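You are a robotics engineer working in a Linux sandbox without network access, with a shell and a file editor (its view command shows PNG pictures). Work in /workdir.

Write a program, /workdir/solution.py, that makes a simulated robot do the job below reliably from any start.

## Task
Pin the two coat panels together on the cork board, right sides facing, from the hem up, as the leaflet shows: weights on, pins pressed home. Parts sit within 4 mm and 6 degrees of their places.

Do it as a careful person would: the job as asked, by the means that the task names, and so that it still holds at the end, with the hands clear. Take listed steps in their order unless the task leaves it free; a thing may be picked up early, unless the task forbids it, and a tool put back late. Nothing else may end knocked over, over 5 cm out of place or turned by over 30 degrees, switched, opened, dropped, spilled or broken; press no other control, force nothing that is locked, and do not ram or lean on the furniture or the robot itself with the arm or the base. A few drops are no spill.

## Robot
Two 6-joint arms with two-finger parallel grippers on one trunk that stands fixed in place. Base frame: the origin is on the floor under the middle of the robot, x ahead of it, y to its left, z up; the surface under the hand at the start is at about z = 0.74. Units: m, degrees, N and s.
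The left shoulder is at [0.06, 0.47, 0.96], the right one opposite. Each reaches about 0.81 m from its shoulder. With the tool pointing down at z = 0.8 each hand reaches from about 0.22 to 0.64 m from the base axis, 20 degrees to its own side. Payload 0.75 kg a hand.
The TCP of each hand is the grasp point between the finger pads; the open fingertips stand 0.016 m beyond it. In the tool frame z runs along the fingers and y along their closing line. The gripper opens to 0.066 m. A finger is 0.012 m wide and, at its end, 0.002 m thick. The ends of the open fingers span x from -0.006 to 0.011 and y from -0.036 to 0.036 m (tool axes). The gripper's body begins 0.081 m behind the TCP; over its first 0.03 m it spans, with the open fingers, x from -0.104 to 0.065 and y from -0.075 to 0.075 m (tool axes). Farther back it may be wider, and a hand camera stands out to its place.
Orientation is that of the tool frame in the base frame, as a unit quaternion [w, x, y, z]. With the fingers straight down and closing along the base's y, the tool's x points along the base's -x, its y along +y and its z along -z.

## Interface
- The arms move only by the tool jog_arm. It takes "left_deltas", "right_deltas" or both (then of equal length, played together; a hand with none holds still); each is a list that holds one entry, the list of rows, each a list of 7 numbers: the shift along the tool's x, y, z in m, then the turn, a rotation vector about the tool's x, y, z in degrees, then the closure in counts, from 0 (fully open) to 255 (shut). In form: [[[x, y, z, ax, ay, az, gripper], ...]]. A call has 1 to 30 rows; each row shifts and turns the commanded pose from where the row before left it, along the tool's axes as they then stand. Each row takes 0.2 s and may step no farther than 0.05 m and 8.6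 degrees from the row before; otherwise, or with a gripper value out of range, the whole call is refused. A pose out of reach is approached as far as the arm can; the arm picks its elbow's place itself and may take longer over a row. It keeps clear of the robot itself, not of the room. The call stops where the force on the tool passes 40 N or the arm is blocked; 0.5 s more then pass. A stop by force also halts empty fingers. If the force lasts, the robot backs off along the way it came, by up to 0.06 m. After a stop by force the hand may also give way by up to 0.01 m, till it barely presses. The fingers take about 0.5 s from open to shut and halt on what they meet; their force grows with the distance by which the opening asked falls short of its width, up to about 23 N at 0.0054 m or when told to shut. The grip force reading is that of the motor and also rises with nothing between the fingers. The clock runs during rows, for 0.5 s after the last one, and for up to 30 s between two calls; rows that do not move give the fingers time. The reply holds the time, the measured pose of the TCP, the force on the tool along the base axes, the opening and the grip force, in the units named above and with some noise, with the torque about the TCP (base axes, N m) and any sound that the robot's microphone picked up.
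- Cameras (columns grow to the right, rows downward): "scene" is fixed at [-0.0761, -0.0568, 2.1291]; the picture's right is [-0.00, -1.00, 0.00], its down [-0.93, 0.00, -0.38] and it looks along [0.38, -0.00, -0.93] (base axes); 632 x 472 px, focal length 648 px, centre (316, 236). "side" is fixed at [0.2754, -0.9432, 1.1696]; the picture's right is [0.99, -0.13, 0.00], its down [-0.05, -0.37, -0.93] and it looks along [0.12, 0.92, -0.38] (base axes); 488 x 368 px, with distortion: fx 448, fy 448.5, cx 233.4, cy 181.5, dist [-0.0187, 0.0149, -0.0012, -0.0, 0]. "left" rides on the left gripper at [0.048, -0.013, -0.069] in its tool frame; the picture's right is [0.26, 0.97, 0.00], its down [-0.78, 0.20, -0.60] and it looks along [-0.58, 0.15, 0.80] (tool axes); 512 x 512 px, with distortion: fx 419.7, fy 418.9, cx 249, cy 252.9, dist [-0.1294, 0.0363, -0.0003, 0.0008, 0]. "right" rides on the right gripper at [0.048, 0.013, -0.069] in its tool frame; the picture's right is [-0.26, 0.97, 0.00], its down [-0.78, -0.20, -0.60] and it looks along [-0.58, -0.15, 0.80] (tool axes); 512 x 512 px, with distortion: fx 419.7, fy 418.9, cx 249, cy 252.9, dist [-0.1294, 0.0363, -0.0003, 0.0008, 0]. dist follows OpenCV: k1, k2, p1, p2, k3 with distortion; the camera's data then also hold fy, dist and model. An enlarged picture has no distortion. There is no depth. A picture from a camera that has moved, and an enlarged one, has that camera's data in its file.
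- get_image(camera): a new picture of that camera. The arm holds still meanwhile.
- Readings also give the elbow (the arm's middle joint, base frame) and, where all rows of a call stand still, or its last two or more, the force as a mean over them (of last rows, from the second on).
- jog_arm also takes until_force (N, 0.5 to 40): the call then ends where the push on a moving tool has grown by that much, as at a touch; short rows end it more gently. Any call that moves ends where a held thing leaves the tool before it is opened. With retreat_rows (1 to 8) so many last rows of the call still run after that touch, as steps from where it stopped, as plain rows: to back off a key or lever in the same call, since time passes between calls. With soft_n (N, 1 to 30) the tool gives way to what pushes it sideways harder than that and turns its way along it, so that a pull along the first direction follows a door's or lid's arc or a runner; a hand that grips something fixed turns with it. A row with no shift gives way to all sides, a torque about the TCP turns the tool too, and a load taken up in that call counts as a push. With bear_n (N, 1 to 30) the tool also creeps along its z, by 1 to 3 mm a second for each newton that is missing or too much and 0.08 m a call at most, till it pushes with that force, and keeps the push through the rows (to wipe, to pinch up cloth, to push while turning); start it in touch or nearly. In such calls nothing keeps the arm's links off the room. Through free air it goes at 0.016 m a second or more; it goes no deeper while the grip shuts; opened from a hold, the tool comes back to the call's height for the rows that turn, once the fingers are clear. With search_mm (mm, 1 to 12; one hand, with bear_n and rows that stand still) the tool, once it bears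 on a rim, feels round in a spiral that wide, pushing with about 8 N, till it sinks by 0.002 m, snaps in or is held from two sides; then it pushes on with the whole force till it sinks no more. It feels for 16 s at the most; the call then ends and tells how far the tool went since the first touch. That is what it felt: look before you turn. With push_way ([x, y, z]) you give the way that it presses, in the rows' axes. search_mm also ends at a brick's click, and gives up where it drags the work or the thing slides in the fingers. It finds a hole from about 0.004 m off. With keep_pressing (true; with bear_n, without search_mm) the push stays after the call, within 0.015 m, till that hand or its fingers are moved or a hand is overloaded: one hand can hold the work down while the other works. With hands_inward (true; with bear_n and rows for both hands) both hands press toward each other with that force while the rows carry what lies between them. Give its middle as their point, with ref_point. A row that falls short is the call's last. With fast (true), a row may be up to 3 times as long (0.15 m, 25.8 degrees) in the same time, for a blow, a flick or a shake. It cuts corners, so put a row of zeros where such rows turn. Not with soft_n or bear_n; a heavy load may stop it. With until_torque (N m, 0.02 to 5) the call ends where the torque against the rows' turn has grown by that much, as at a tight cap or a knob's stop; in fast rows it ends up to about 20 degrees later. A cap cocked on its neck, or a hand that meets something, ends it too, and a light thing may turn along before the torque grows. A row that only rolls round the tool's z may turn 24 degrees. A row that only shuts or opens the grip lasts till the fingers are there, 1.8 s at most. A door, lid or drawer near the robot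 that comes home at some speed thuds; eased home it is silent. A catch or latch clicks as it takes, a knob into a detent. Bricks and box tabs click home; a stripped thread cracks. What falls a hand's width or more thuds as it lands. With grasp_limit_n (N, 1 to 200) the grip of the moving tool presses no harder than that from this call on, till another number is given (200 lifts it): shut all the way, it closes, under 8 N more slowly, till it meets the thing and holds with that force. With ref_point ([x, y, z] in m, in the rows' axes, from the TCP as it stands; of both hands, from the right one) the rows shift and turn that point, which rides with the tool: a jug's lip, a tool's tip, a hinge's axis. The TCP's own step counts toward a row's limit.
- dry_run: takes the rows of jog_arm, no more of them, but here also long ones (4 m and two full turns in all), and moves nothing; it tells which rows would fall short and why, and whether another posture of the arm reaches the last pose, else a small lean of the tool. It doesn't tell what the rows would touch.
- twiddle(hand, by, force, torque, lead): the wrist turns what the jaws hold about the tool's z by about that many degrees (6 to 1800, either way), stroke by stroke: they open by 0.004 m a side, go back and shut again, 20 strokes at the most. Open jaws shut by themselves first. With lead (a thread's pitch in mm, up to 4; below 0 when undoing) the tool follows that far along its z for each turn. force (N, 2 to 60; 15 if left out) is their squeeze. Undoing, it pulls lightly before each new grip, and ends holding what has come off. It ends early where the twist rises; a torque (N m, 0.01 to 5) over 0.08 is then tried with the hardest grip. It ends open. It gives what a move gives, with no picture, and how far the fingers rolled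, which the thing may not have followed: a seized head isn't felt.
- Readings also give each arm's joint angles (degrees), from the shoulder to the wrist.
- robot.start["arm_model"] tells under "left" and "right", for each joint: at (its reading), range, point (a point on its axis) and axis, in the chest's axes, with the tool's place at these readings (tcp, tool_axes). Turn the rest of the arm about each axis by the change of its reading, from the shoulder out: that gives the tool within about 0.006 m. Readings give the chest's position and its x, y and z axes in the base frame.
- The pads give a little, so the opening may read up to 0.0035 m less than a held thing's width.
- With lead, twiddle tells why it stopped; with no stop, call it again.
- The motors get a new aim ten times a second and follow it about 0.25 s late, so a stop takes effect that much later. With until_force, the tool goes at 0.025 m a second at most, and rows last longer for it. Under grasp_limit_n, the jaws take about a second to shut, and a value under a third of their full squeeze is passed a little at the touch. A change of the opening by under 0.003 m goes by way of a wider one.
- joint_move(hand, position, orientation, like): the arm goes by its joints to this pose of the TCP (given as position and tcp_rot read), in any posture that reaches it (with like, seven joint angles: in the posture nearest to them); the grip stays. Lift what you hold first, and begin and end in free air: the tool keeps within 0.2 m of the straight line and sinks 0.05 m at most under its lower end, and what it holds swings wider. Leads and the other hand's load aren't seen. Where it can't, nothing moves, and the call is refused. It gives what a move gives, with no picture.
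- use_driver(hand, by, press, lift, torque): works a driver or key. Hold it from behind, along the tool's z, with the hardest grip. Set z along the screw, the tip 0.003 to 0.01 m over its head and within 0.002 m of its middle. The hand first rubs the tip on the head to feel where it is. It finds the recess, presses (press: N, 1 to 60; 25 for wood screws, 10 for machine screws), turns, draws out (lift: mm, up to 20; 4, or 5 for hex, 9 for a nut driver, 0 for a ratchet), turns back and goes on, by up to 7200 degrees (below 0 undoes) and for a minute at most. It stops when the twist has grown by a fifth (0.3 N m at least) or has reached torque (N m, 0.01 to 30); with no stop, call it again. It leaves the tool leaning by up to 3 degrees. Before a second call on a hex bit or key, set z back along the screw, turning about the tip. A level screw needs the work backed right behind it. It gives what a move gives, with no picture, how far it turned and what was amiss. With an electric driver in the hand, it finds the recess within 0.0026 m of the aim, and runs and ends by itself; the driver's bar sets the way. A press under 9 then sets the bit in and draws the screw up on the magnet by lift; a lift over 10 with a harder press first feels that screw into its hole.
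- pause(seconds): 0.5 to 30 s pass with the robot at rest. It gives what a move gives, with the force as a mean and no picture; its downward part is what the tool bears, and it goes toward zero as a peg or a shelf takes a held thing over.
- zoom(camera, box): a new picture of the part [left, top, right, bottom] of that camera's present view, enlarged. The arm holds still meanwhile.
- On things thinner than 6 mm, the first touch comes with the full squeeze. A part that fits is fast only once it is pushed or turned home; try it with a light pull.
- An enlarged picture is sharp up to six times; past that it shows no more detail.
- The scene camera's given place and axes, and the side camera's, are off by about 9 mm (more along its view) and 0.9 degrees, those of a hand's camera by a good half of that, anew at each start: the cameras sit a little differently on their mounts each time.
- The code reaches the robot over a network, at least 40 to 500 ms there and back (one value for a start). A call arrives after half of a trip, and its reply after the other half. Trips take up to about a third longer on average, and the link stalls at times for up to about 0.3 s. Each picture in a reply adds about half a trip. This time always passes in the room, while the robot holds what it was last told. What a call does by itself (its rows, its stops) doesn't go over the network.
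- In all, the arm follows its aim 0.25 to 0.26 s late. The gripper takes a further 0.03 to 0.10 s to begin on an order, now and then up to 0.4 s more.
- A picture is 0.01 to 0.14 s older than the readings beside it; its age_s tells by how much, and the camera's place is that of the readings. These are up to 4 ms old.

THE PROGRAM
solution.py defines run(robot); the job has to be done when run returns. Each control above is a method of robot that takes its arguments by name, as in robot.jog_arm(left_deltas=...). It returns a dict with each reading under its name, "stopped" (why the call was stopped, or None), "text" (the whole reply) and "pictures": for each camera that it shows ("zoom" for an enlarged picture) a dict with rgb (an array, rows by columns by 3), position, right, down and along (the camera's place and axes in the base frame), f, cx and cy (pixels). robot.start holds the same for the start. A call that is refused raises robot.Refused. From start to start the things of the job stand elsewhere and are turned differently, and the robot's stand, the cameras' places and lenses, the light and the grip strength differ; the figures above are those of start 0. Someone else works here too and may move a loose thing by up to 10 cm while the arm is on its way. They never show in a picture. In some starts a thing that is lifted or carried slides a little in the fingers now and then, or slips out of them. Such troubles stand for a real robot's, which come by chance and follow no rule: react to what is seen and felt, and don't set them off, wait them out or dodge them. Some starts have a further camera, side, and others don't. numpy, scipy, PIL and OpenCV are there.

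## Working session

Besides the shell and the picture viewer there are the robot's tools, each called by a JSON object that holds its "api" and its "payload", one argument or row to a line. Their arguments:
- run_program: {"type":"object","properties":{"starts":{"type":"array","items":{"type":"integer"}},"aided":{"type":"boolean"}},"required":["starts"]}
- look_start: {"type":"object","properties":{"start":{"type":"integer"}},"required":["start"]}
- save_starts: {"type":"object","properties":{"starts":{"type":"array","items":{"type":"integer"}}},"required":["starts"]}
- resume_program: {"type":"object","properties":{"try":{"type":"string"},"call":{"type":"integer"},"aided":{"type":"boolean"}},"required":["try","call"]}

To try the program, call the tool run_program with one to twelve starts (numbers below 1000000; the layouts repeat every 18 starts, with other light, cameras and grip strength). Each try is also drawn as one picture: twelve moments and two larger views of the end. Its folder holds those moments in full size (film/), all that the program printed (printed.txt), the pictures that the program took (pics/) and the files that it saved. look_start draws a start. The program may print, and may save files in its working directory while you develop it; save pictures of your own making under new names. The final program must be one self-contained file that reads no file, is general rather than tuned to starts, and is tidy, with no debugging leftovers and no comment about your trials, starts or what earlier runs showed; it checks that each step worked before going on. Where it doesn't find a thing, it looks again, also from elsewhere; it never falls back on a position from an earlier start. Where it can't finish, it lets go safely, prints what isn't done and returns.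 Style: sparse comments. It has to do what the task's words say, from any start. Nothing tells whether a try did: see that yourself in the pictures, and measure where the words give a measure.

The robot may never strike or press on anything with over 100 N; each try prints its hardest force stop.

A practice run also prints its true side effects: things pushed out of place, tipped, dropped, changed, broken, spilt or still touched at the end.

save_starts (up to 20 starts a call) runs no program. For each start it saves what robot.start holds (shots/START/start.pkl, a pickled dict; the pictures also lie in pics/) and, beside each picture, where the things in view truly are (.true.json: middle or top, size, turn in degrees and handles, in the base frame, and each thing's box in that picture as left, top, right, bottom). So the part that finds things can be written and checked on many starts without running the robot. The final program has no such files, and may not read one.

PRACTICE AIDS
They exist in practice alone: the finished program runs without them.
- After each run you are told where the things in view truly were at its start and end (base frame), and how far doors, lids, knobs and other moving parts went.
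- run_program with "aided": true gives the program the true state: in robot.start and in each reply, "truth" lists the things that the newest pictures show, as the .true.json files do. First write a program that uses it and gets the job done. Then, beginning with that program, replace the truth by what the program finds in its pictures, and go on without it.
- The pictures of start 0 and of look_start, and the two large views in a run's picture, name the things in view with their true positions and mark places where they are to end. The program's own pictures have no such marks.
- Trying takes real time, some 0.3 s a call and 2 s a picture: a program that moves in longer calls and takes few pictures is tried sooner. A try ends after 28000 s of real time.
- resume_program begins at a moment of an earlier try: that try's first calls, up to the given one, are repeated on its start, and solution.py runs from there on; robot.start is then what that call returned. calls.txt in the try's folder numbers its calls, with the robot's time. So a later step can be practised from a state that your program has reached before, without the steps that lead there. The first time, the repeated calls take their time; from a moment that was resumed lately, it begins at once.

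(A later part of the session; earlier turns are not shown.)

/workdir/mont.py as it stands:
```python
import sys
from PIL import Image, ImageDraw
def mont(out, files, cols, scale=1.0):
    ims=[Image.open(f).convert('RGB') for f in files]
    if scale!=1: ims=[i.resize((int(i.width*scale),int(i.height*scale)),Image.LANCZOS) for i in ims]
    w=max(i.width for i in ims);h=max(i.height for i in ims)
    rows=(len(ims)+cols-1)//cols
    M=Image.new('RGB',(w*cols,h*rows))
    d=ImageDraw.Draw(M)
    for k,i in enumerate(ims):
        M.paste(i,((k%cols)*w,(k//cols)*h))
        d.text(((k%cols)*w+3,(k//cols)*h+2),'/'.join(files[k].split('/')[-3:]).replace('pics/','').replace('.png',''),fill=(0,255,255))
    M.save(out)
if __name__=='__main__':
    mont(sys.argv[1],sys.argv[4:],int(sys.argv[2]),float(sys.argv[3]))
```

```bash
cd /workdir && ./L "" 023; python3 mont.py tmp/m.png 5 .6 runs/023*/k*.png
```

```text
194 B [1.08 3.21 3.63] dq [0.14 0.19 -0.44 0.19 -0.17 -0.11] F [-2.1, -3.1, 1.1]
195 B [3.22 -0.95 2.83] dq [-0.27 0.24 0.25 1.28 -1.21 -1.11] F [-1.5, -3.7, 1.8]
196 B [0.11 1.12 2.93] dq [0.35 0.21 0.26 2.01 -1.13 -1.5] F [-2.0, -3.5, 1.7]
197 B [-0.19 0.06 3.21] dq [0.12 0.06 0.46 1.1 -1.2 -1.1] F [-3.7, -3.5, 3.6]
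198 8 [-0.43 -0.82 -2.46] dq [0.11 0.14 0.46 1.07 -0.99 -1.13] F [-2.3, -2.8, 3.7]
199 5 [-0.15 -0.61 -5.06] dq [0.11 0.13 0.46 1.16 -1.09 -1.05] F [-0.9, -2.5, 5.0]
201 look [-0.2 0.4 1.4] [-0.9 0.4 0.] point [-1.86 -0.07 -2.9] axis [-1.01 0.28]
202 2 [0.57 -0.28 -7.16] dq [0.07 0.06 0.43 1.2 -1.17 -1.03] F [-4.1, -6.2, 7.0]
203 -1 [1.18 0.2 -9.25] dq [-0. 0.04 0.44 1.09 -1.45 -1.05] F [-3.4, -6.2, 9.4]
205 look [-0.4 0.4 1.5] [-0.4 2.6 -0.] point [-0.94 0.01 -6.73] axis [0.12 1.58]
206 -4 [1.44 0.51 -11.96] dq [0.04 0.04 0.4 1.28 -1.47 -1.12] F [-2.4, -5.0, 9.1]
207 NOTE jog_arm ['heard: snap']
207 -8 [1.94 0.73 -13.55] dq [0. -0.37 0.43 1.12 -1.21 -0.99] F [-5.3, -8.8, 12.3]
209 look [-0.5 0.3 0.8] [-0.7 2.9 -0.] point [-0.08 0.27 -11.72] axis [-0.12 1.9]
210 -14 [3.17 2.54 -14.49] dq [0.01 -0.95 0.53 1.16 -1.52 -0.86] F [-7.9, -14.1, 20.7]
212 look [-0.8 0.3 2.2] [-1.8 2.7 0.] point [1.21 1.8 -11.2] axis [-1.52 1.43]
212 dump pressed
```

View /workdir/tmp/m.png

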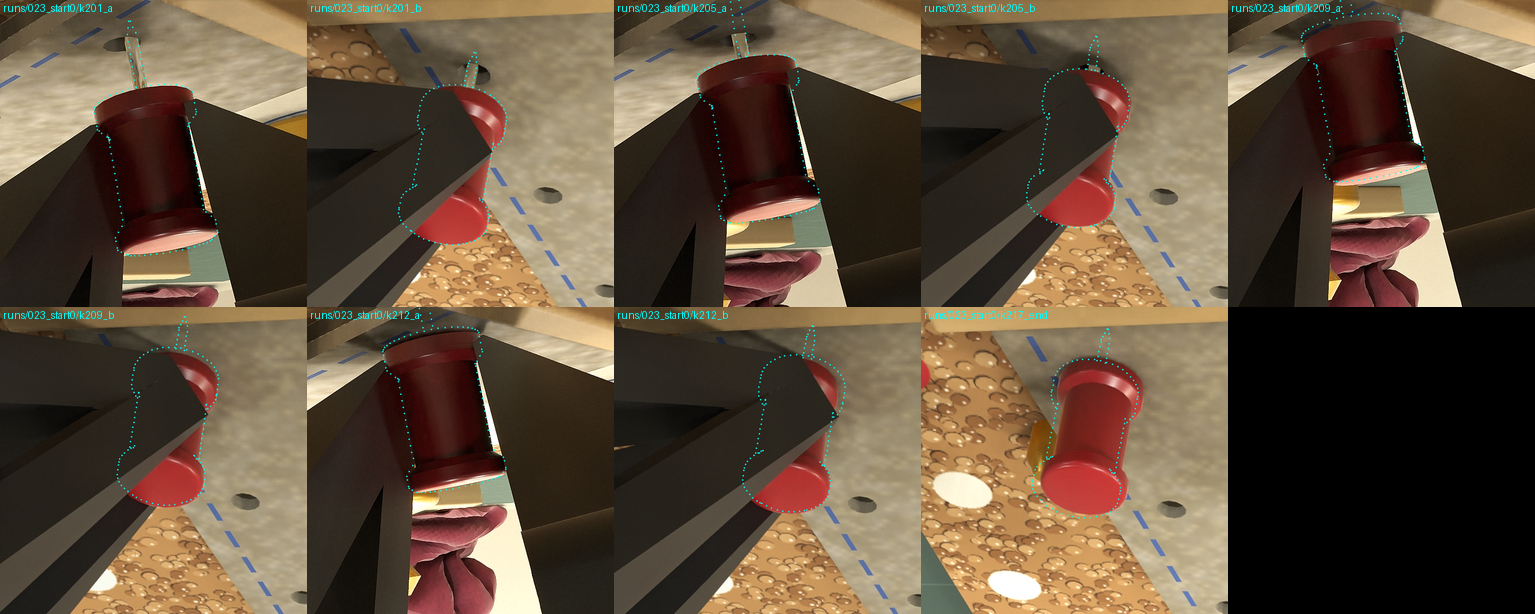

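```bash
cd /workdir && ls && wc -l src/* && cat build.sh && cat src/a_geom.py src/b_kit.py
```

```text
L
__pycache__
build.sh
exp
mont.py
off.py
pics
runs
shots
solution.py
src
start0
tmp
  247 src/a_geom.py
   46 src/b_kit.py
  344 src/c_arm.py
  361 src/d_vision.py
   44 src/dbg.py
   67 src/e_room.py
  179 src/e_turned.py
  126 src/f_job.py
  184 src/g_panels.py
  131 src/h_things.py
 1729 total
#!/bin/bash
# usage: build.sh [experiment.py]  -> debug build with the experiment's run() last
cd /workdir; cat src/[a-z]_*.py src/dbg.py $1 > solution.py; python3 -m py_compile solution.py
"""Pins two coat panels together on the cork board, following the leaflet."""
from functools import cached_property
from itertools import product

import cv2
import numpy as np
from scipy import ndimage
from scipy.optimize import linprog
from scipy.spatial.transform import Rotation

X, Y, Z = np.eye(3)
DOWN = np.diag([-1.0, 1.0, -1.0])


# ---------------------------------------------------------------- geometry

def mm(*values):
    return np.array(values, float) / 1000


def norm(v):
    return np.linalg.norm(v, axis=-1)


def unit(v):
    return v / np.maximum(norm(v), 1e-12)[..., None]


def wrap(degrees):
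    return (degrees + 180) % 360 - 180


def heading(v):
    return np.degrees(np.arctan2(v[1], v[0]))


def angle(a, b):
    return np.degrees(np.arccos(np.clip(unit(a) @ unit(b), -1, 1)))


def spin(vector):
    return cv2.Rodrigues(np.array(vector, float))[0]


def turn_of(matrix):
    return Rotation.from_matrix(matrix[:3, :3]).as_rotvec()


def rot(axis, degrees):
    return spin(np.radians(degrees) * axis)


def swing(a, b):
    """The shortest rotation that takes direction a to direction b."""
    return rot(unit(np.cross(a, b)), angle(a, b))


def frame(position=(0, 0, 0), rotation=np.eye(3)):
    pose = np.eye(4)
    pose[:3, :3], pose[:3, 3] = rotation, position
    return pose


def inv(pose):
    return frame(-pose[:3, :3].T @ pose[:3, 3], pose[:3, :3].T)


def apply(pose, points):
    return np.asarray(points, float) @ pose[:3, :3].T + pose[:3, 3]


def shifted(pose, by):
    return frame(pose[:3, 3] + by, pose[:3, :3])


def twisted(pose, twist):
    return frame(pose[:3, 3] + twist[:3], spin(twist[3:]) @ pose[:3, :3])


def twist_between(a, b):
    return np.r_[b[:3, 3] - a[:3, 3], turn_of(b[:3, :3] @ a[:3, :3].T)]


def placing(point, at, rotation):
    """The pose with this rotation that puts its own point at a given place."""
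    return frame(at - rotation @ point, rotation)


def lean(yaw, tilt=0):
    """Tool axes with the fingers tilted from the vertical toward the heading yaw."""
    return rot(Z, yaw) @ rot(Y, -tilt) @ DOWN


def lift(points, z=0.0):
    points = np.asarray(points, float)
    return np.concatenate([points[..., :2], np.broadcast_to(z, points.shape[:-1])[..., None]], -1)


def cheapest(options, what):
    """The option with the lowest finite cost, which comes first in each."""
    best = min(options, key=lambda option: option[0], default=(np.inf,))
    if not np.isfinite(best[0]):
        raise Failure(f"there is no way to {what}")
    log('   cheapest', what, best[0])  # DBG
    return best[1:]


def ranked(options):
    return sorted((option for option in options if np.isfinite(option[0])), key=lambda option: option[0])


def rectangle(x0, x1, y0, y1):
    return np.array([[x0, y0], [x1, y0], [x1, y1], [x0, y1]], float)


def walk(polygon, step):
    """Points along an anticlockwise polygon, with their outward normals."""
    edges = np.roll(polygon, -1, 0) - polygon
    ends = np.cumsum(norm(edges))
    s = np.arange(step / 2, ends[-1], step)
    i = np.searchsorted(ends, s)
    along = unit(edges)[i]
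    points = polygon[i] + edges[i] - along * (ends[i] - s)[:, None]
    return lift(points), lift(np.c_[along[:, 1], -along[:, 0]])


def outside(polygon, points):
    """Signed distance of points from a polygon, positive outside."""
    contour = (polygon * 1000).astype(np.float32)
    return np.array([-cv2.pointPolygonTest(contour, (float(p[0] * 1000), float(p[1] * 1000)), True)
                     for p in np.atleast_2d(points)]) / 1000


# ---------------------------------------------------------------- pictures

class View:
    """A picture with its lens; pose is the best estimate of where the camera was."""

    def __init__(self, picture):
        self.rgb = np.asarray(picture["rgb"], np.float32)
        self.soft = blur(self.rgb, 0.8)
        self.size = np.array(self.rgb.shape[1::-1])
        self.f = np.array([picture["f"], picture.get("fy", picture["f"])], float)
        self.c = np.array([picture["cx"], picture["cy"]], float) - 0.5
        self.dist = np.array(picture.get("dist", np.zeros(5)), float)
        u, _, vt = np.linalg.svd(np.c_[picture["right"], picture["down"], picture["along"]])
        self.given = frame(picture["position"], u @ vt)
        self.pose = self.given
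        self.q = self.tool = None
        self.hidden = []
        self.grains = {}

    def bend(self, xy):
        k1, k2, p1, p2, k3 = self.dist
        x, y = xy[..., 0], xy[..., 1]
        r2 = np.minimum(x * x + y * y, 1.5)
        k = 1 + r2 * (k1 + r2 * (k2 + r2 * k3))
        return np.stack([x * k + 2 * p1 * x * y + p2 * (r2 + 2 * x * x),
                         y * k + p1 * (r2 + 2 * y * y) + 2 * p2 * x * y], -1)

    def project(self, points, pose=None):
        local = apply(inv(self.pose if pose is None else pose), points)
        xy = np.clip(local[..., :2] / np.maximum(local[..., 2:], 1e-6), -4, 4)
        return (self.bend(xy) if self.dist.any() else xy) * self.f + self.c

    def rays(self, pixels):
        seen = xy = (np.asarray(pixels, float) - self.c) / self.f
        for _ in range(8 if self.dist.any() else 0):
            xy = xy + seen - self.bend(xy)
        return unit(lift(xy, 1.0)) @ self.pose[:3, :3].T

    def ground(self, pixels, z):
        rays, eye = self.rays(pixels), self.pose[:3, 3]
        return eye + rays * ((z - eye[2]) / rays[..., 2:])

    def shows(self, pixels, margin=2):
        return ((pixels >= margin) & (pixels <= self.size - 1 - margin)).all(-1)

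    @cached_property
    def mask(self):
        mask = np.ones(self.rgb.shape[:2], np.float32)
        for piece in self.hidden:
            cv2.fillConvexPoly(mask, cv2.convexHull(self.project(piece).round().astype(np.int32)), 0)
        return cv2.erode(mask, np.ones((7, 7)))

    def clear(self, pixels):
        """Whether pixels lie in the picture and are not covered by the robot."""
        return self.shows(pixels) & (sample(self.mask, pixels) > 0.5)

    def grain(self, sigma):
        level = max(round(3 * np.log2(sigma)), -1)
        if level not in self.grains:
            self.grains[level] = grain(self.rgb, 2 ** (level / 3))
        return self.grains[level]

    def pixel_size(self, points):
        return norm(points - self.pose[:3, 3]) / self.f[0]


def zoom_box(view, pixels, least):
    low, high = pixels.min(0), pixels.max(0)
    size = view.size * np.clip(((high - low) / view.size).max(), least / view.size[0], 0.98)
    corner = np.clip((low + high - size) / 2, 0, view.size - size)
    return [*corner, *(corner + size)]


def sample(image, pixels):
    flat = np.asarray(pixels, np.float32).reshape(-1, pixels.shape[-2], 2)
    values = cv2.remap(image, flat, None, cv2.INTER_LINEAR, borderMode=cv2.BORDER_REPLICATE)
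    return values.reshape(pixels.shape[:-1] + image.shape[2:])


def blur(image, sigma):
    return cv2.GaussianBlur(image, (0, 0), sigma)


def grain(rgb, sigma):
    """The direction of edges as a double-angle vector, whose length nears 1 where they are clear."""
    level = np.log(blur(rgb, sigma) + 30)
    a, b = (cv2.Sobel(level, -1, *order) * sigma / 8 for order in ((1, 0), (0, 1)))
    power = (a * a + b * b).sum(2, keepdims=True)
    return np.dstack([(a * a - b * b).sum(2), 2 * (a * b).sum(2)]) / (power + 0.04 * np.sqrt(power) + 2e-4)


def doubled(directions):
    a, b = np.moveaxis(unit(directions), -1, 0)
    return np.stack([a * a - b * b, 2 * a * b], -1).astype(np.float32)


def peaks(profiles):
    """Sub-sample place and height of the maximum of each row."""
    i = profiles[:, 1:-1].argmax(1) + 1
    a, b, c = (profiles[np.arange(len(i)), i + k] for k in (-1, 0, 1))
    return i + np.clip((a - c) / (2 * np.minimum(a - 2 * b + c, -1e-9)), -1, 1), b


def fit(residuals, x, sigma, centre=0.0, rounds=6, scale=2.0):
    """Robust Gauss-Newton with a Gaussian prior. Returns the fit, its residuals and covariance."""
    x, sigma = np.array(x, float), np.asarray(sigma, float)
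    for k in range(rounds):
        r = residuals(x)
        jacobian = np.array([(residuals(x + step * 1e-4) - r) / 1e-4 for step in np.diag(sigma)]).T
        width = max(scale, 3 * np.median(abs(r))) if len(r) and k < rounds - 2 else scale
        weighted = jacobian.T / (1 + (r / width) ** 2)
        covariance = np.linalg.inv(weighted @ jacobian + np.eye(len(x)))
        x = x - sigma * (covariance @ (weighted @ r + (x - centre) / sigma))
    return x, residuals(x), covariance * np.outer(sigma, sigma)


# ---------------------------------------------------------------- the kit
# The working frame lies on the mat's middle, x from hem to neck. The board's frame lies on its
# cork; a panel's frame is the board's once the panel is in place, at half its thickness.

MAT_ABOVE_FLOOR, TABLE, CORK, THICK = 0.749, -0.009, 0.016, 0.002
MAT = rectangle(-0.18, 0.18, -0.44, 0.44)
WORK_AREA = MAT[0] - 0.05, MAT[2] + (0.08, 0.06)
LEAFLET = rectangle(0.21, 0.6, -0.21, 0.33)
GRID = 0.02
BLOCK, BLOCK_TOP = rectangle(-0.13, 0.11, -0.3755, -0.2955), 0.015
RESTS, REST_TOP = [rectangle(x - 0.006, x + 0.006, *y) for x in (-0.075, 0.075)
                   for y in ((-0.225, -0.155), (0.178, 0.245))], 0.014
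BOARD = rectangle(-0.165, 0.165, -0.095, 0.095)
RAIL, RAIL_TOP = rectangle(-0.1465, -0.1405, -0.07, 0.07), 0.008
STOPS, STOP_RADIUS = mm((-112, -63.3), (68, -43)), 0.003
HOLES = np.c_[np.linspace(-0.1258, 0.1122, 9),
              mm(-50.7, -46.2, -41.6, -36.7, -31.5, -27.8, -27.7, -30.1, -26.2), np.zeros(9)]
DOTS = HOLES * X - 0.0826 * Y
RINGS = mm((-114.8, 25.2, 0), (-51.8, 16.2, 0))
PIN_COLOURS = ["red", "white", "white", "white", "red", "white", "white", "white", "red"]

HEM_BAND, GYRATION = -0.132, 0.085
SEAM_EDGE = [(-140, -64.2), (-120, -60.8), (-66, -52.4), (-8, -42.5), (8, -40.2), (21, -38.8),
             (34, -38), (45, -38.1), (66, -39.3), (83, -41.2), (93, -41.3), (101, -40.4),
             (109, -38.4), (116, -35.6), (123, -32), (128.3, -28.5), (133.3, -24.5), (146, -11.8)]
WIDE = mm(*SEAM_EDGE, (146, 2), (128, 6), (120, 14), (118, 30), (79, 25.6), (46, 20.6), (33, 20.8),
          (16.6, 22.8), (-8.4, 28.2), (-51.6, 40), (-89, 50.8), (-140, 66.2))
NARROW = mm(*SEAM_EDGE, (146, 8.1), (125, 4.3), (103.4, -2.1), (91, -3.9), (81, -4.5), (61, -4.3),
            (48, -3.3), (23, -3.1), (-7, -3.9), (-46.6, -5.9), (-140, -11.7))


def circle(centre, radius, count=12):
    a = np.arange(count) * 2 * np.pi / count
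    return np.asarray(centre)[:2] + radius * np.c_[np.cos(a), np.sin(a)]


def rims(centres, radius, count):
    """Points on circles, with normals toward their middles."""
    points = np.concatenate([lift(circle(c, radius, count)) for c in centres])
    return points, np.tile(-lift(circle((0, 0), 1, count)), (len(centres), 1))


class Failure(Exception):
    """A step that could not be done."""
```

```bash
cd /workdir && cat src/c_arm.py
```

```text
# ---------------------------------------------------------------- arms

UPPER_ARM, FOREARM, HAND, CRANK = 0.30595, 0.2999, 0.1997, 11.25
LOW = np.array([-170, -95, 20, -170, -100, -172.0])
HIGH = np.array([170, 69, 160, 170, 123, 172.0])
SLOW_STEP = np.array([4, 2, 3, 7, 7, 7])
FULL_OPENING = 0.0661
TIP = mm(3.5, 0, 16.3)
TIP_CORNERS = mm((-1.5, 0, 16.3), (8.5, 0, 16.3))
FINGER_END = np.array([corner + back * np.array([spread, 0, -1]) + side * (0.0015 + 0.29 * back) * Y
                       for corner, spread in zip(TIP_CORNERS, (-0.22, 0.22))
                       for back in np.arange(0, 0.005, 0.0003) for side in (-1, 1)]
                      + [point + side * 0.0015 * Y for point in np.linspace(*TIP_CORNERS, 30) for side in (-1, 1)])
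BENCH_EDGE, BENCH_TOP = 0.135, -0.12


def chain(q):
    """Tool pose, joint places and joint axes, seen from the shoulder."""
    waist = rot(Z, q[0])
    elbow = waist @ rot(Y, q[1] + CRANK)[:, 2] * UPPER_ARM
    forearm = waist @ rot(Y, q[1] + q[2]) @ rot(Z, q[3])
    wrist = elbow + forearm[:, 2] * FOREARM
    tool = forearm @ rot(Y, q[4]) @ rot(Z, q[5])
    places = np.array([np.zeros(3), np.zeros(3), elbow, wrist, wrist, wrist])
    axes = np.array([Z, waist[:, 1], waist[:, 1], forearm[:, 2], forearm[:, 1], tool[:, 2]])
    return frame(wrist + tool[:, 2] * HAND, tool), places, axes


def jacobian(q, point=np.zeros(3)):
    pose, places, axes = chain(q)
    return pose, np.r_[np.cross(axes, apply(pose, point) - places).T, axes.T]


def joints_near(q, pose, rounds=5, damping=0.004):
    """Damped inverse kinematics, which keeps the wrist calm where its axes line up."""
    weights = np.array([1, 1, 1, 0.1, 0.1, 0.1])
    for _ in range(rounds):
        at, j = jacobian(q)
        j = j * weights[:, None]
        error = twist_between(at, pose) * weights
        q = q + np.degrees(np.linalg.solve(j.T @ j + damping ** 2 * np.eye(6), j.T @ error))
    return q


def postures(pose):
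    """The elbow-up joint angles within range that give this pose."""
    wrist = pose[:3, 3] - pose[:3, 2] * HAND
    d = norm(wrist)
    if not 0.1 < d < UPPER_ARM + FOREARM:
        return []
    bend = np.degrees(np.arccos((d * d - UPPER_ARM ** 2 - FOREARM ** 2) / (2 * UPPER_ARM * FOREARM)))
    upper = angle(wrist, Z) - np.degrees(np.arccos((d * d + UPPER_ARM ** 2 - FOREARM ** 2) / (2 * d * UPPER_ARM)))
    m = (rot(Z, heading(wrist)) @ rot(Y, upper + bend)).T @ pose[:3, :3]
    q = np.array([heading(wrist), upper - CRANK, bend + CRANK,
                  heading(m[:, 2]), angle(m[:, 2], Z), heading((-m[2, 0], m[2, 1]))])
    flipped = wrap(q * (1, 1, 1, 1, -1, 1) + (0, 0, 0, 180, 0, 180))
    return [p for p in (q, flipped) if (p > LOW).all() and (p < HIGH).all()]


def strain(q):
    """Grows toward the joints' limits and toward a stretched arm."""
    room = np.minimum(q - LOW, HIGH - q)
    if room.min() < 0:
        return np.inf
    return (np.maximum(1 - room / (20, 8, 20, 20, 15, 15), 0) ** 2).sum() * 2 + (q[3] / 120) ** 2 + (q[5] / 400) ** 2


def hand_points(opening):
    """Points on the outside of the fingers, and on the rest of the hand."""
    fingers = [(x, side * (opening / 2 + y), 0.0163 - back)
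               for back in mm(0, 3, 6, 10, 14, 19, 24, 30, 38, 48, 60, 70) for side in (-1, 1)
               for x in (-0.0015 - 0.26 * back, 0.0035, 0.0085 + 0.26 * back)
               for y in (0.02 * back, min(0.0015 + 0.29 * back, 0.021))]
    camera = [(x, y, z) for x, z in mm((55, -64), (60, -71), (65, -78)) for y in mm(-24, -12, 0, 12, 24)]
    rail = [(x, y, z) for x in mm(-24, 24) for y in np.linspace(-0.075, 0.075, 11) for z in mm(-72, -100)]
    mount = [(x, y, z) for x, z in mm((-65, -110), (-85, -102), (-102, -95), (-107, -106), (-112, -117), (-100, -135))
             for y in mm(-23, -12, 0, 12, 23)]
    wrist = [(x, y, z) for x in mm(-30, 30) for y in mm(-35, 35) for z in mm(-130, -170, -220)]
    return np.array(fingers), np.array(camera + rail + mount + wrist)


def reaching(point, rotation, depth, back=0.003):
    """The tool pose with the fingers' ends at a point, their lowest corner depth below it."""
    pose = placing(TIP - back * Z, point, rotation)
    return shifted(pose, Z * (point[2] - depth - apply(pose, TIP_CORNERS)[:, 2].min()))


class Rig:
    """The robot and its newest readings."""

    def __init__(self, robot):
        self.robot = robot
        self.reading = robot.start

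    def call(self, control, **arguments):
        reply = getattr(self.robot, control)(**arguments)
        if "clock" in reply:
            self.reading = reply
        return reply

    def picture(self, camera, box=None):
        if box is None:
            return View(self.call("get_image", camera=camera)["pictures"][camera])
        return View(self.call("zoom", camera=camera, box=[int(round(v)) for v in box])["pictures"]["zoom"])


class Arm:
    """One arm, with its own calibration and with its joints' sag and friction compensated."""

    # stand (shift, turn), joint zeros, camera mount (shift, turn)
    DOUBT = np.r_[0.025, 0.025, 0.004, [0.004] * 3, 0.03, 0.015, 0.015, [0.05] * 3, [0.007] * 3, [0.007] * 3]

    def __init__(self, rig, name):
        self.rig, self.name = rig, name
        self.side = 1 if name == "left" else -1
        self.signs = np.array([-self.side, 1, 1, -self.side, 1, -self.side])
        start = rig.robot.start
        self.shoulder = frame(np.add(start["chest position"], start["arm_model"][name]["point"][1]))
        self.stand = self.shoulder
        self.lens = View(start["pictures"][name])
        self.mount = inv(self.read_pose()) @ inv(self.shoulder) @ self.lens.given
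        self.errors, self.spread, self.fixes = np.zeros(18), np.diag(self.DOUBT ** 2), []
        self.learnt = np.zeros((2, 6))
        self.aim = self.read_pose()
        self.closure = 0
        self.load = np.zeros((0, 3))
        self.cached = None, None

    def read(self, what):
        return self.rig.reading[f"{self.name}_{what}"]

    def read_pose(self):
        rotation = Rotation.from_quat(np.roll(self.read("tcp_rot"), -1)).as_matrix()
        return inv(self.shoulder) @ frame(self.read("position"), rotation)

    @property
    def q(self):
        if self.cached[0] is not self.rig.reading:
            rounded = np.delete(self.read("joint angles"), 2) * self.signs
            self.cached = self.rig.reading, joints_near(rounded, self.read_pose(), 1, 0.08)
        return self.cached[1]

    @property
    def opening(self):
        return self.read("opening")

    @property
    def pose(self):
        return self.pose_at(self.q)

    def pose_at(self, q, errors=None):
        errors = self.errors if errors is None else errors
        return twisted(self.stand, errors[:6]) @ chain(q + np.degrees(errors[6:12]))[0]

    def camera_at(self, q, errors=None):
        errors = self.errors if errors is None else errors
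        return self.pose_at(q, errors) @ twisted(self.mount, errors[12:])

    def from_shoulder(self, pose):
        return inv(twisted(self.stand, self.errors[:6])) @ pose

    def bearing(self, point):
        return heading(point - self.stand[:3, 3])

    def solve(self, pose, near=None):
        """Joint angles for a pose, or None if it is out of reach."""
        options = [q - np.degrees(self.errors[6:12]) for q in postures(self.from_shoulder(pose))]
        if near is None:
            return min(options, key=lambda q: abs(q[3]) + 0.3 * abs(q[5]), default=None)
        return min(options, key=lambda q: norm(q - near), default=None)

    def follow(self, q, pose):
        zeros = np.degrees(self.errors[6:12])
        return joints_near(q + zeros, self.from_shoulder(pose)) - zeros

    def access(self, pose, rise):
        """Strain of a straight approach to a pose, and the posture it starts from."""
        best = np.inf, None
        for q in postures(self.from_shoulder(pose)):
            q = q - np.degrees(self.errors[6:12])
            if abs(q[3]) < 125:
                above = self.follow(q, shifted(pose, rise))
                miss = twist_between(self.pose_at(above), shifted(pose, rise))
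                cost = max(strain(q), strain(above)) + (abs(above - q).max() / 30) ** 2
                if norm(miss[:3]) < 0.003 and norm(miss[3:]) < 0.05 and cost < best[0]:
                    best = cost, above
        return best

    def line(self, q, goal, step):
        """Joint angles along the straight line from posture q to a pose."""
        start = self.pose_at(q)
        twist = twist_between(start, goal)
        count = int(max(norm(twist[:3]) / step, norm(twist[3:]) / min(0.1, 8 * step))) + 1
        path = []
        for k in range(1, count + 1):
            q = self.follow(q, twisted(start, twist * k / count))
            path.append(q)
        return path

    def photo(self, around=None, least=90):
        """A picture from the hand, enlarged on the given points if there are any."""
        box = None
        if around is not None:
            box = zoom_box(self.lens, self.lens.project(around, self.camera_at(self.q)), least)
        view = self.rig.picture(self.name, box)
        view.q = joints_near(self.q, inv(self.shoulder) @ view.given @ inv(self.mount), 1, 0.08)
        view.tool, view.pose = self.pose_at(view.q), self.camera_at(view.q)
        view.hidden = self.silhouettes(view.q)[:2]
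        return view

    def silhouettes(self, q=None):
        """Corners of convex pieces that cover the fingers, the hand and the arm."""
        q = self.q if q is None else q
        pose = self.pose_at(q)
        fingers, rest = hand_points(self.opening)
        pieces = [fingers[side * fingers[:, 1] >= 0] for side in (-1, 1)]
        pieces += [rest[:15], rest[15:59], rest[59:89], rest[89:]]
        joints = apply(twisted(self.stand, self.errors[:6]), chain(q + np.degrees(self.errors[6:12]))[1])
        ball = 0.055 * np.r_[np.eye(3), -np.eye(3)]
        return [apply(pose, p) for p in pieces] + [np.r_[joints[i] + ball, joints[i + 1] + ball] for i in (1, 2)]

    def calibrate(self, q, seen, covariance):
        """Takes in one sighting of the hand camera's true pose."""
        floor = np.diag([0.00015] * 3 + [0.0005] * 3) ** 2
        self.fixes.append((q, seen, np.linalg.inv(np.linalg.cholesky(covariance + floor))))

        def residuals(errors):
            return np.concatenate([w @ twist_between(self.camera_at(at, errors), pose) for at, pose, w in self.fixes])

        self.errors, misfit, self.spread = fit(residuals, self.errors, self.DOUBT, rounds=4, scale=4)
        return misfit

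    def doubt_at(self, q):
        """How far off the calibration may be in this posture, in m."""
        pose = self.camera_at(q)
        j = np.array([twist_between(pose, self.camera_at(q, self.errors + e * 1e-5)) for e in np.eye(18)]).T
        j = j * 1e5 * np.array([1, 1, 1, 0.1, 0.1, 0.1])[:, None]
        return np.sqrt(np.trace(j @ self.spread @ j.T))

    def lead(self, q, way):
        """What to add to the joints' aim so that they come to rest at q, moving this way."""
        pose, places, axes = chain(q)
        lever = (np.cross(pose[:3, 3] - 0.15 * pose[:3, 2] - places, -Z) * axes).sum(1)
        sag = lever * (0, 0, 0, 11, 11, 0)
        rising = np.array([0.18, 0.9 - 2.3 * lever[1], 0.28, 0.2, 0.23, 0.28]) + self.learnt[0]
        falling = np.array([-0.18, -0.45 - 4.85 * lever[1], -0.7, -0.2, -0.27, -0.28]) + self.learnt[1]
        return (rising + falling) / 2 + way * (rising - falling) / 2 - sag

    def learn(self, goal, way, moved, gain):
        miss = np.clip(goal - self.q, -0.8, 0.8)
        if abs(goal[4]) < 15:
            miss[[3, 5]] = 0
        for row, sign in enumerate((1, -1)):
            self.learnt[row] += gain * miss * ((way * sign > 0.9) & moved)
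        self.learnt = np.clip(self.learnt, -1.2, 1.2)

    def drive(self, aim, like):
        pose = self.shoulder @ aim
        try:
            if not self.rig.call("joint_move", hand=self.name, position=pose[:3, 3].tolist(),
                                 orientation=np.roll(Rotation.from_matrix(pose[:3, :3]).as_quat(), 1).tolist(),
                                 like=np.insert(like * self.signs, 2, 0).tolist())["stopped"]:
                self.aim = aim
                return
            log('   at', self.q, 'to', like, self.read('force'))  # DBG
            self.aim = self.read_pose()
        except self.rig.robot.Refused:
            pass
        start, end = joints_near(self.q, self.aim), joints_near(like, aim)
        arrived = self.send(np.linspace(start, end, 2 + int((abs(end - start) / SLOW_STEP).max()))[1:])
        if not arrived or norm((self.read_pose() - aim)[:3, 3]) > 0.06:
            raise Failure(f"the {self.name} arm was stopped")

    def jump(self, q):
        """A move by the joints, through free air."""
        before = self.q
        way = np.tanh(10 * (q - before))
        aim = np.clip(q + self.lead(q, way), LOW - 2, HIGH + 0.7)
        self.drive(chain(aim)[0], aim)
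        self.learn(q, way, abs(q - before) > 4, 0.2)

    def rest(self):
        """Unloads the joints' friction, so that the arm does not creep on."""
        q = self.q
        self.drive(chain(np.clip(q + self.lead(q, 0), LOW - 2, HIGH + 0.7))[0], q)

    def home_in(self, goal, point=TIP):
        """Closes in on a pose in free air from above, with no joint turning back."""
        q = self.follow(self.q, goal)
        _, places, axes = chain(q)
        way = np.where(self.follow(q, shifted(goal, -0.005 * Z))[:3] < q[:3], -1, 1)
        back = -0.002 * way @ unit(np.cross(axes[:3], places[3] - places[:3]))
        self.jump(self.follow(q, shifted(goal, 3 * back)))
        self.jump(self.follow(q, shifted(goal, back)))
        for gain in (0.65, 0.4, 0.4):
            miss = apply(goal, point) - apply(self.pose, point)
            if miss @ unit(-back) < 0.0008:
                break
            self.drive(shifted(self.aim, gain * miss), self.q)

    def send(self, aims, closures=None):
        """Plays aims for the joints as rows; tells whether they all ran."""
        rows = []
        for k, aim in enumerate(aims):
            self.closure = self.closure if closures is None else closures[k]
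            start = self.aim
            goal = start if aim is None else chain(np.clip(aim, LOW - 2, HIGH + 0.7))[0]
            twist = twist_between(start, goal)
            count = int(max(norm(twist[:3]) / 0.048, norm(twist[3:]) / 0.145)) + 1
            for part in range(1, count + 1):
                pose = twisted(start, twist * part / count)
                step = inv(self.aim) @ pose
                rows.append([*step[:3, 3].tolist(), *np.degrees(turn_of(step)).tolist(), int(self.closure)])
                self.aim = pose
        for first in range(0, len(rows), 30):
            if self.rig.call("jog_arm", **{f"{self.name}_deltas": [rows[first:first + 30]]})["stopped"]:
                self.aim = self.read_pose()
                return False
        return True

    def glide(self, *goals, step=0.012, free=True):
        """Straight moves through poses, ending with the joints' friction unloaded."""
        aims, q, way = [], self.q, np.zeros(6)
        for goal in goals:
            path = self.line(q, goal, step)
            for ahead in path:
                turned = np.clip((ahead - q) * len(path) / 0.04, -1, 1) ** 3
                if len(path) > 1 and abs(turned - way)[:3].max() > 0.7:
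                    aims.append(q + self.lead(q, 0.9 * turned))
                q, way = ahead, turned
                aims.append(q + self.lead(q, way))
        done = self.send(aims + [aims[-1], q + self.lead(q, 0)])
        if done and free:
            self.learn(q, way, True, 0.25)
        return done

    def grip(self, opening, rows=1):
        closure = np.clip(round(255 * (1 - opening / FULL_OPENING)), 0, 255)
        if closure != self.closure:
            now = 255 * (1 - self.opening / FULL_OPENING)
            self.send([None] * rows, np.clip(np.linspace(now, closure, rows + 1)[1:].round(), 0, 255))
        return self.opening
```

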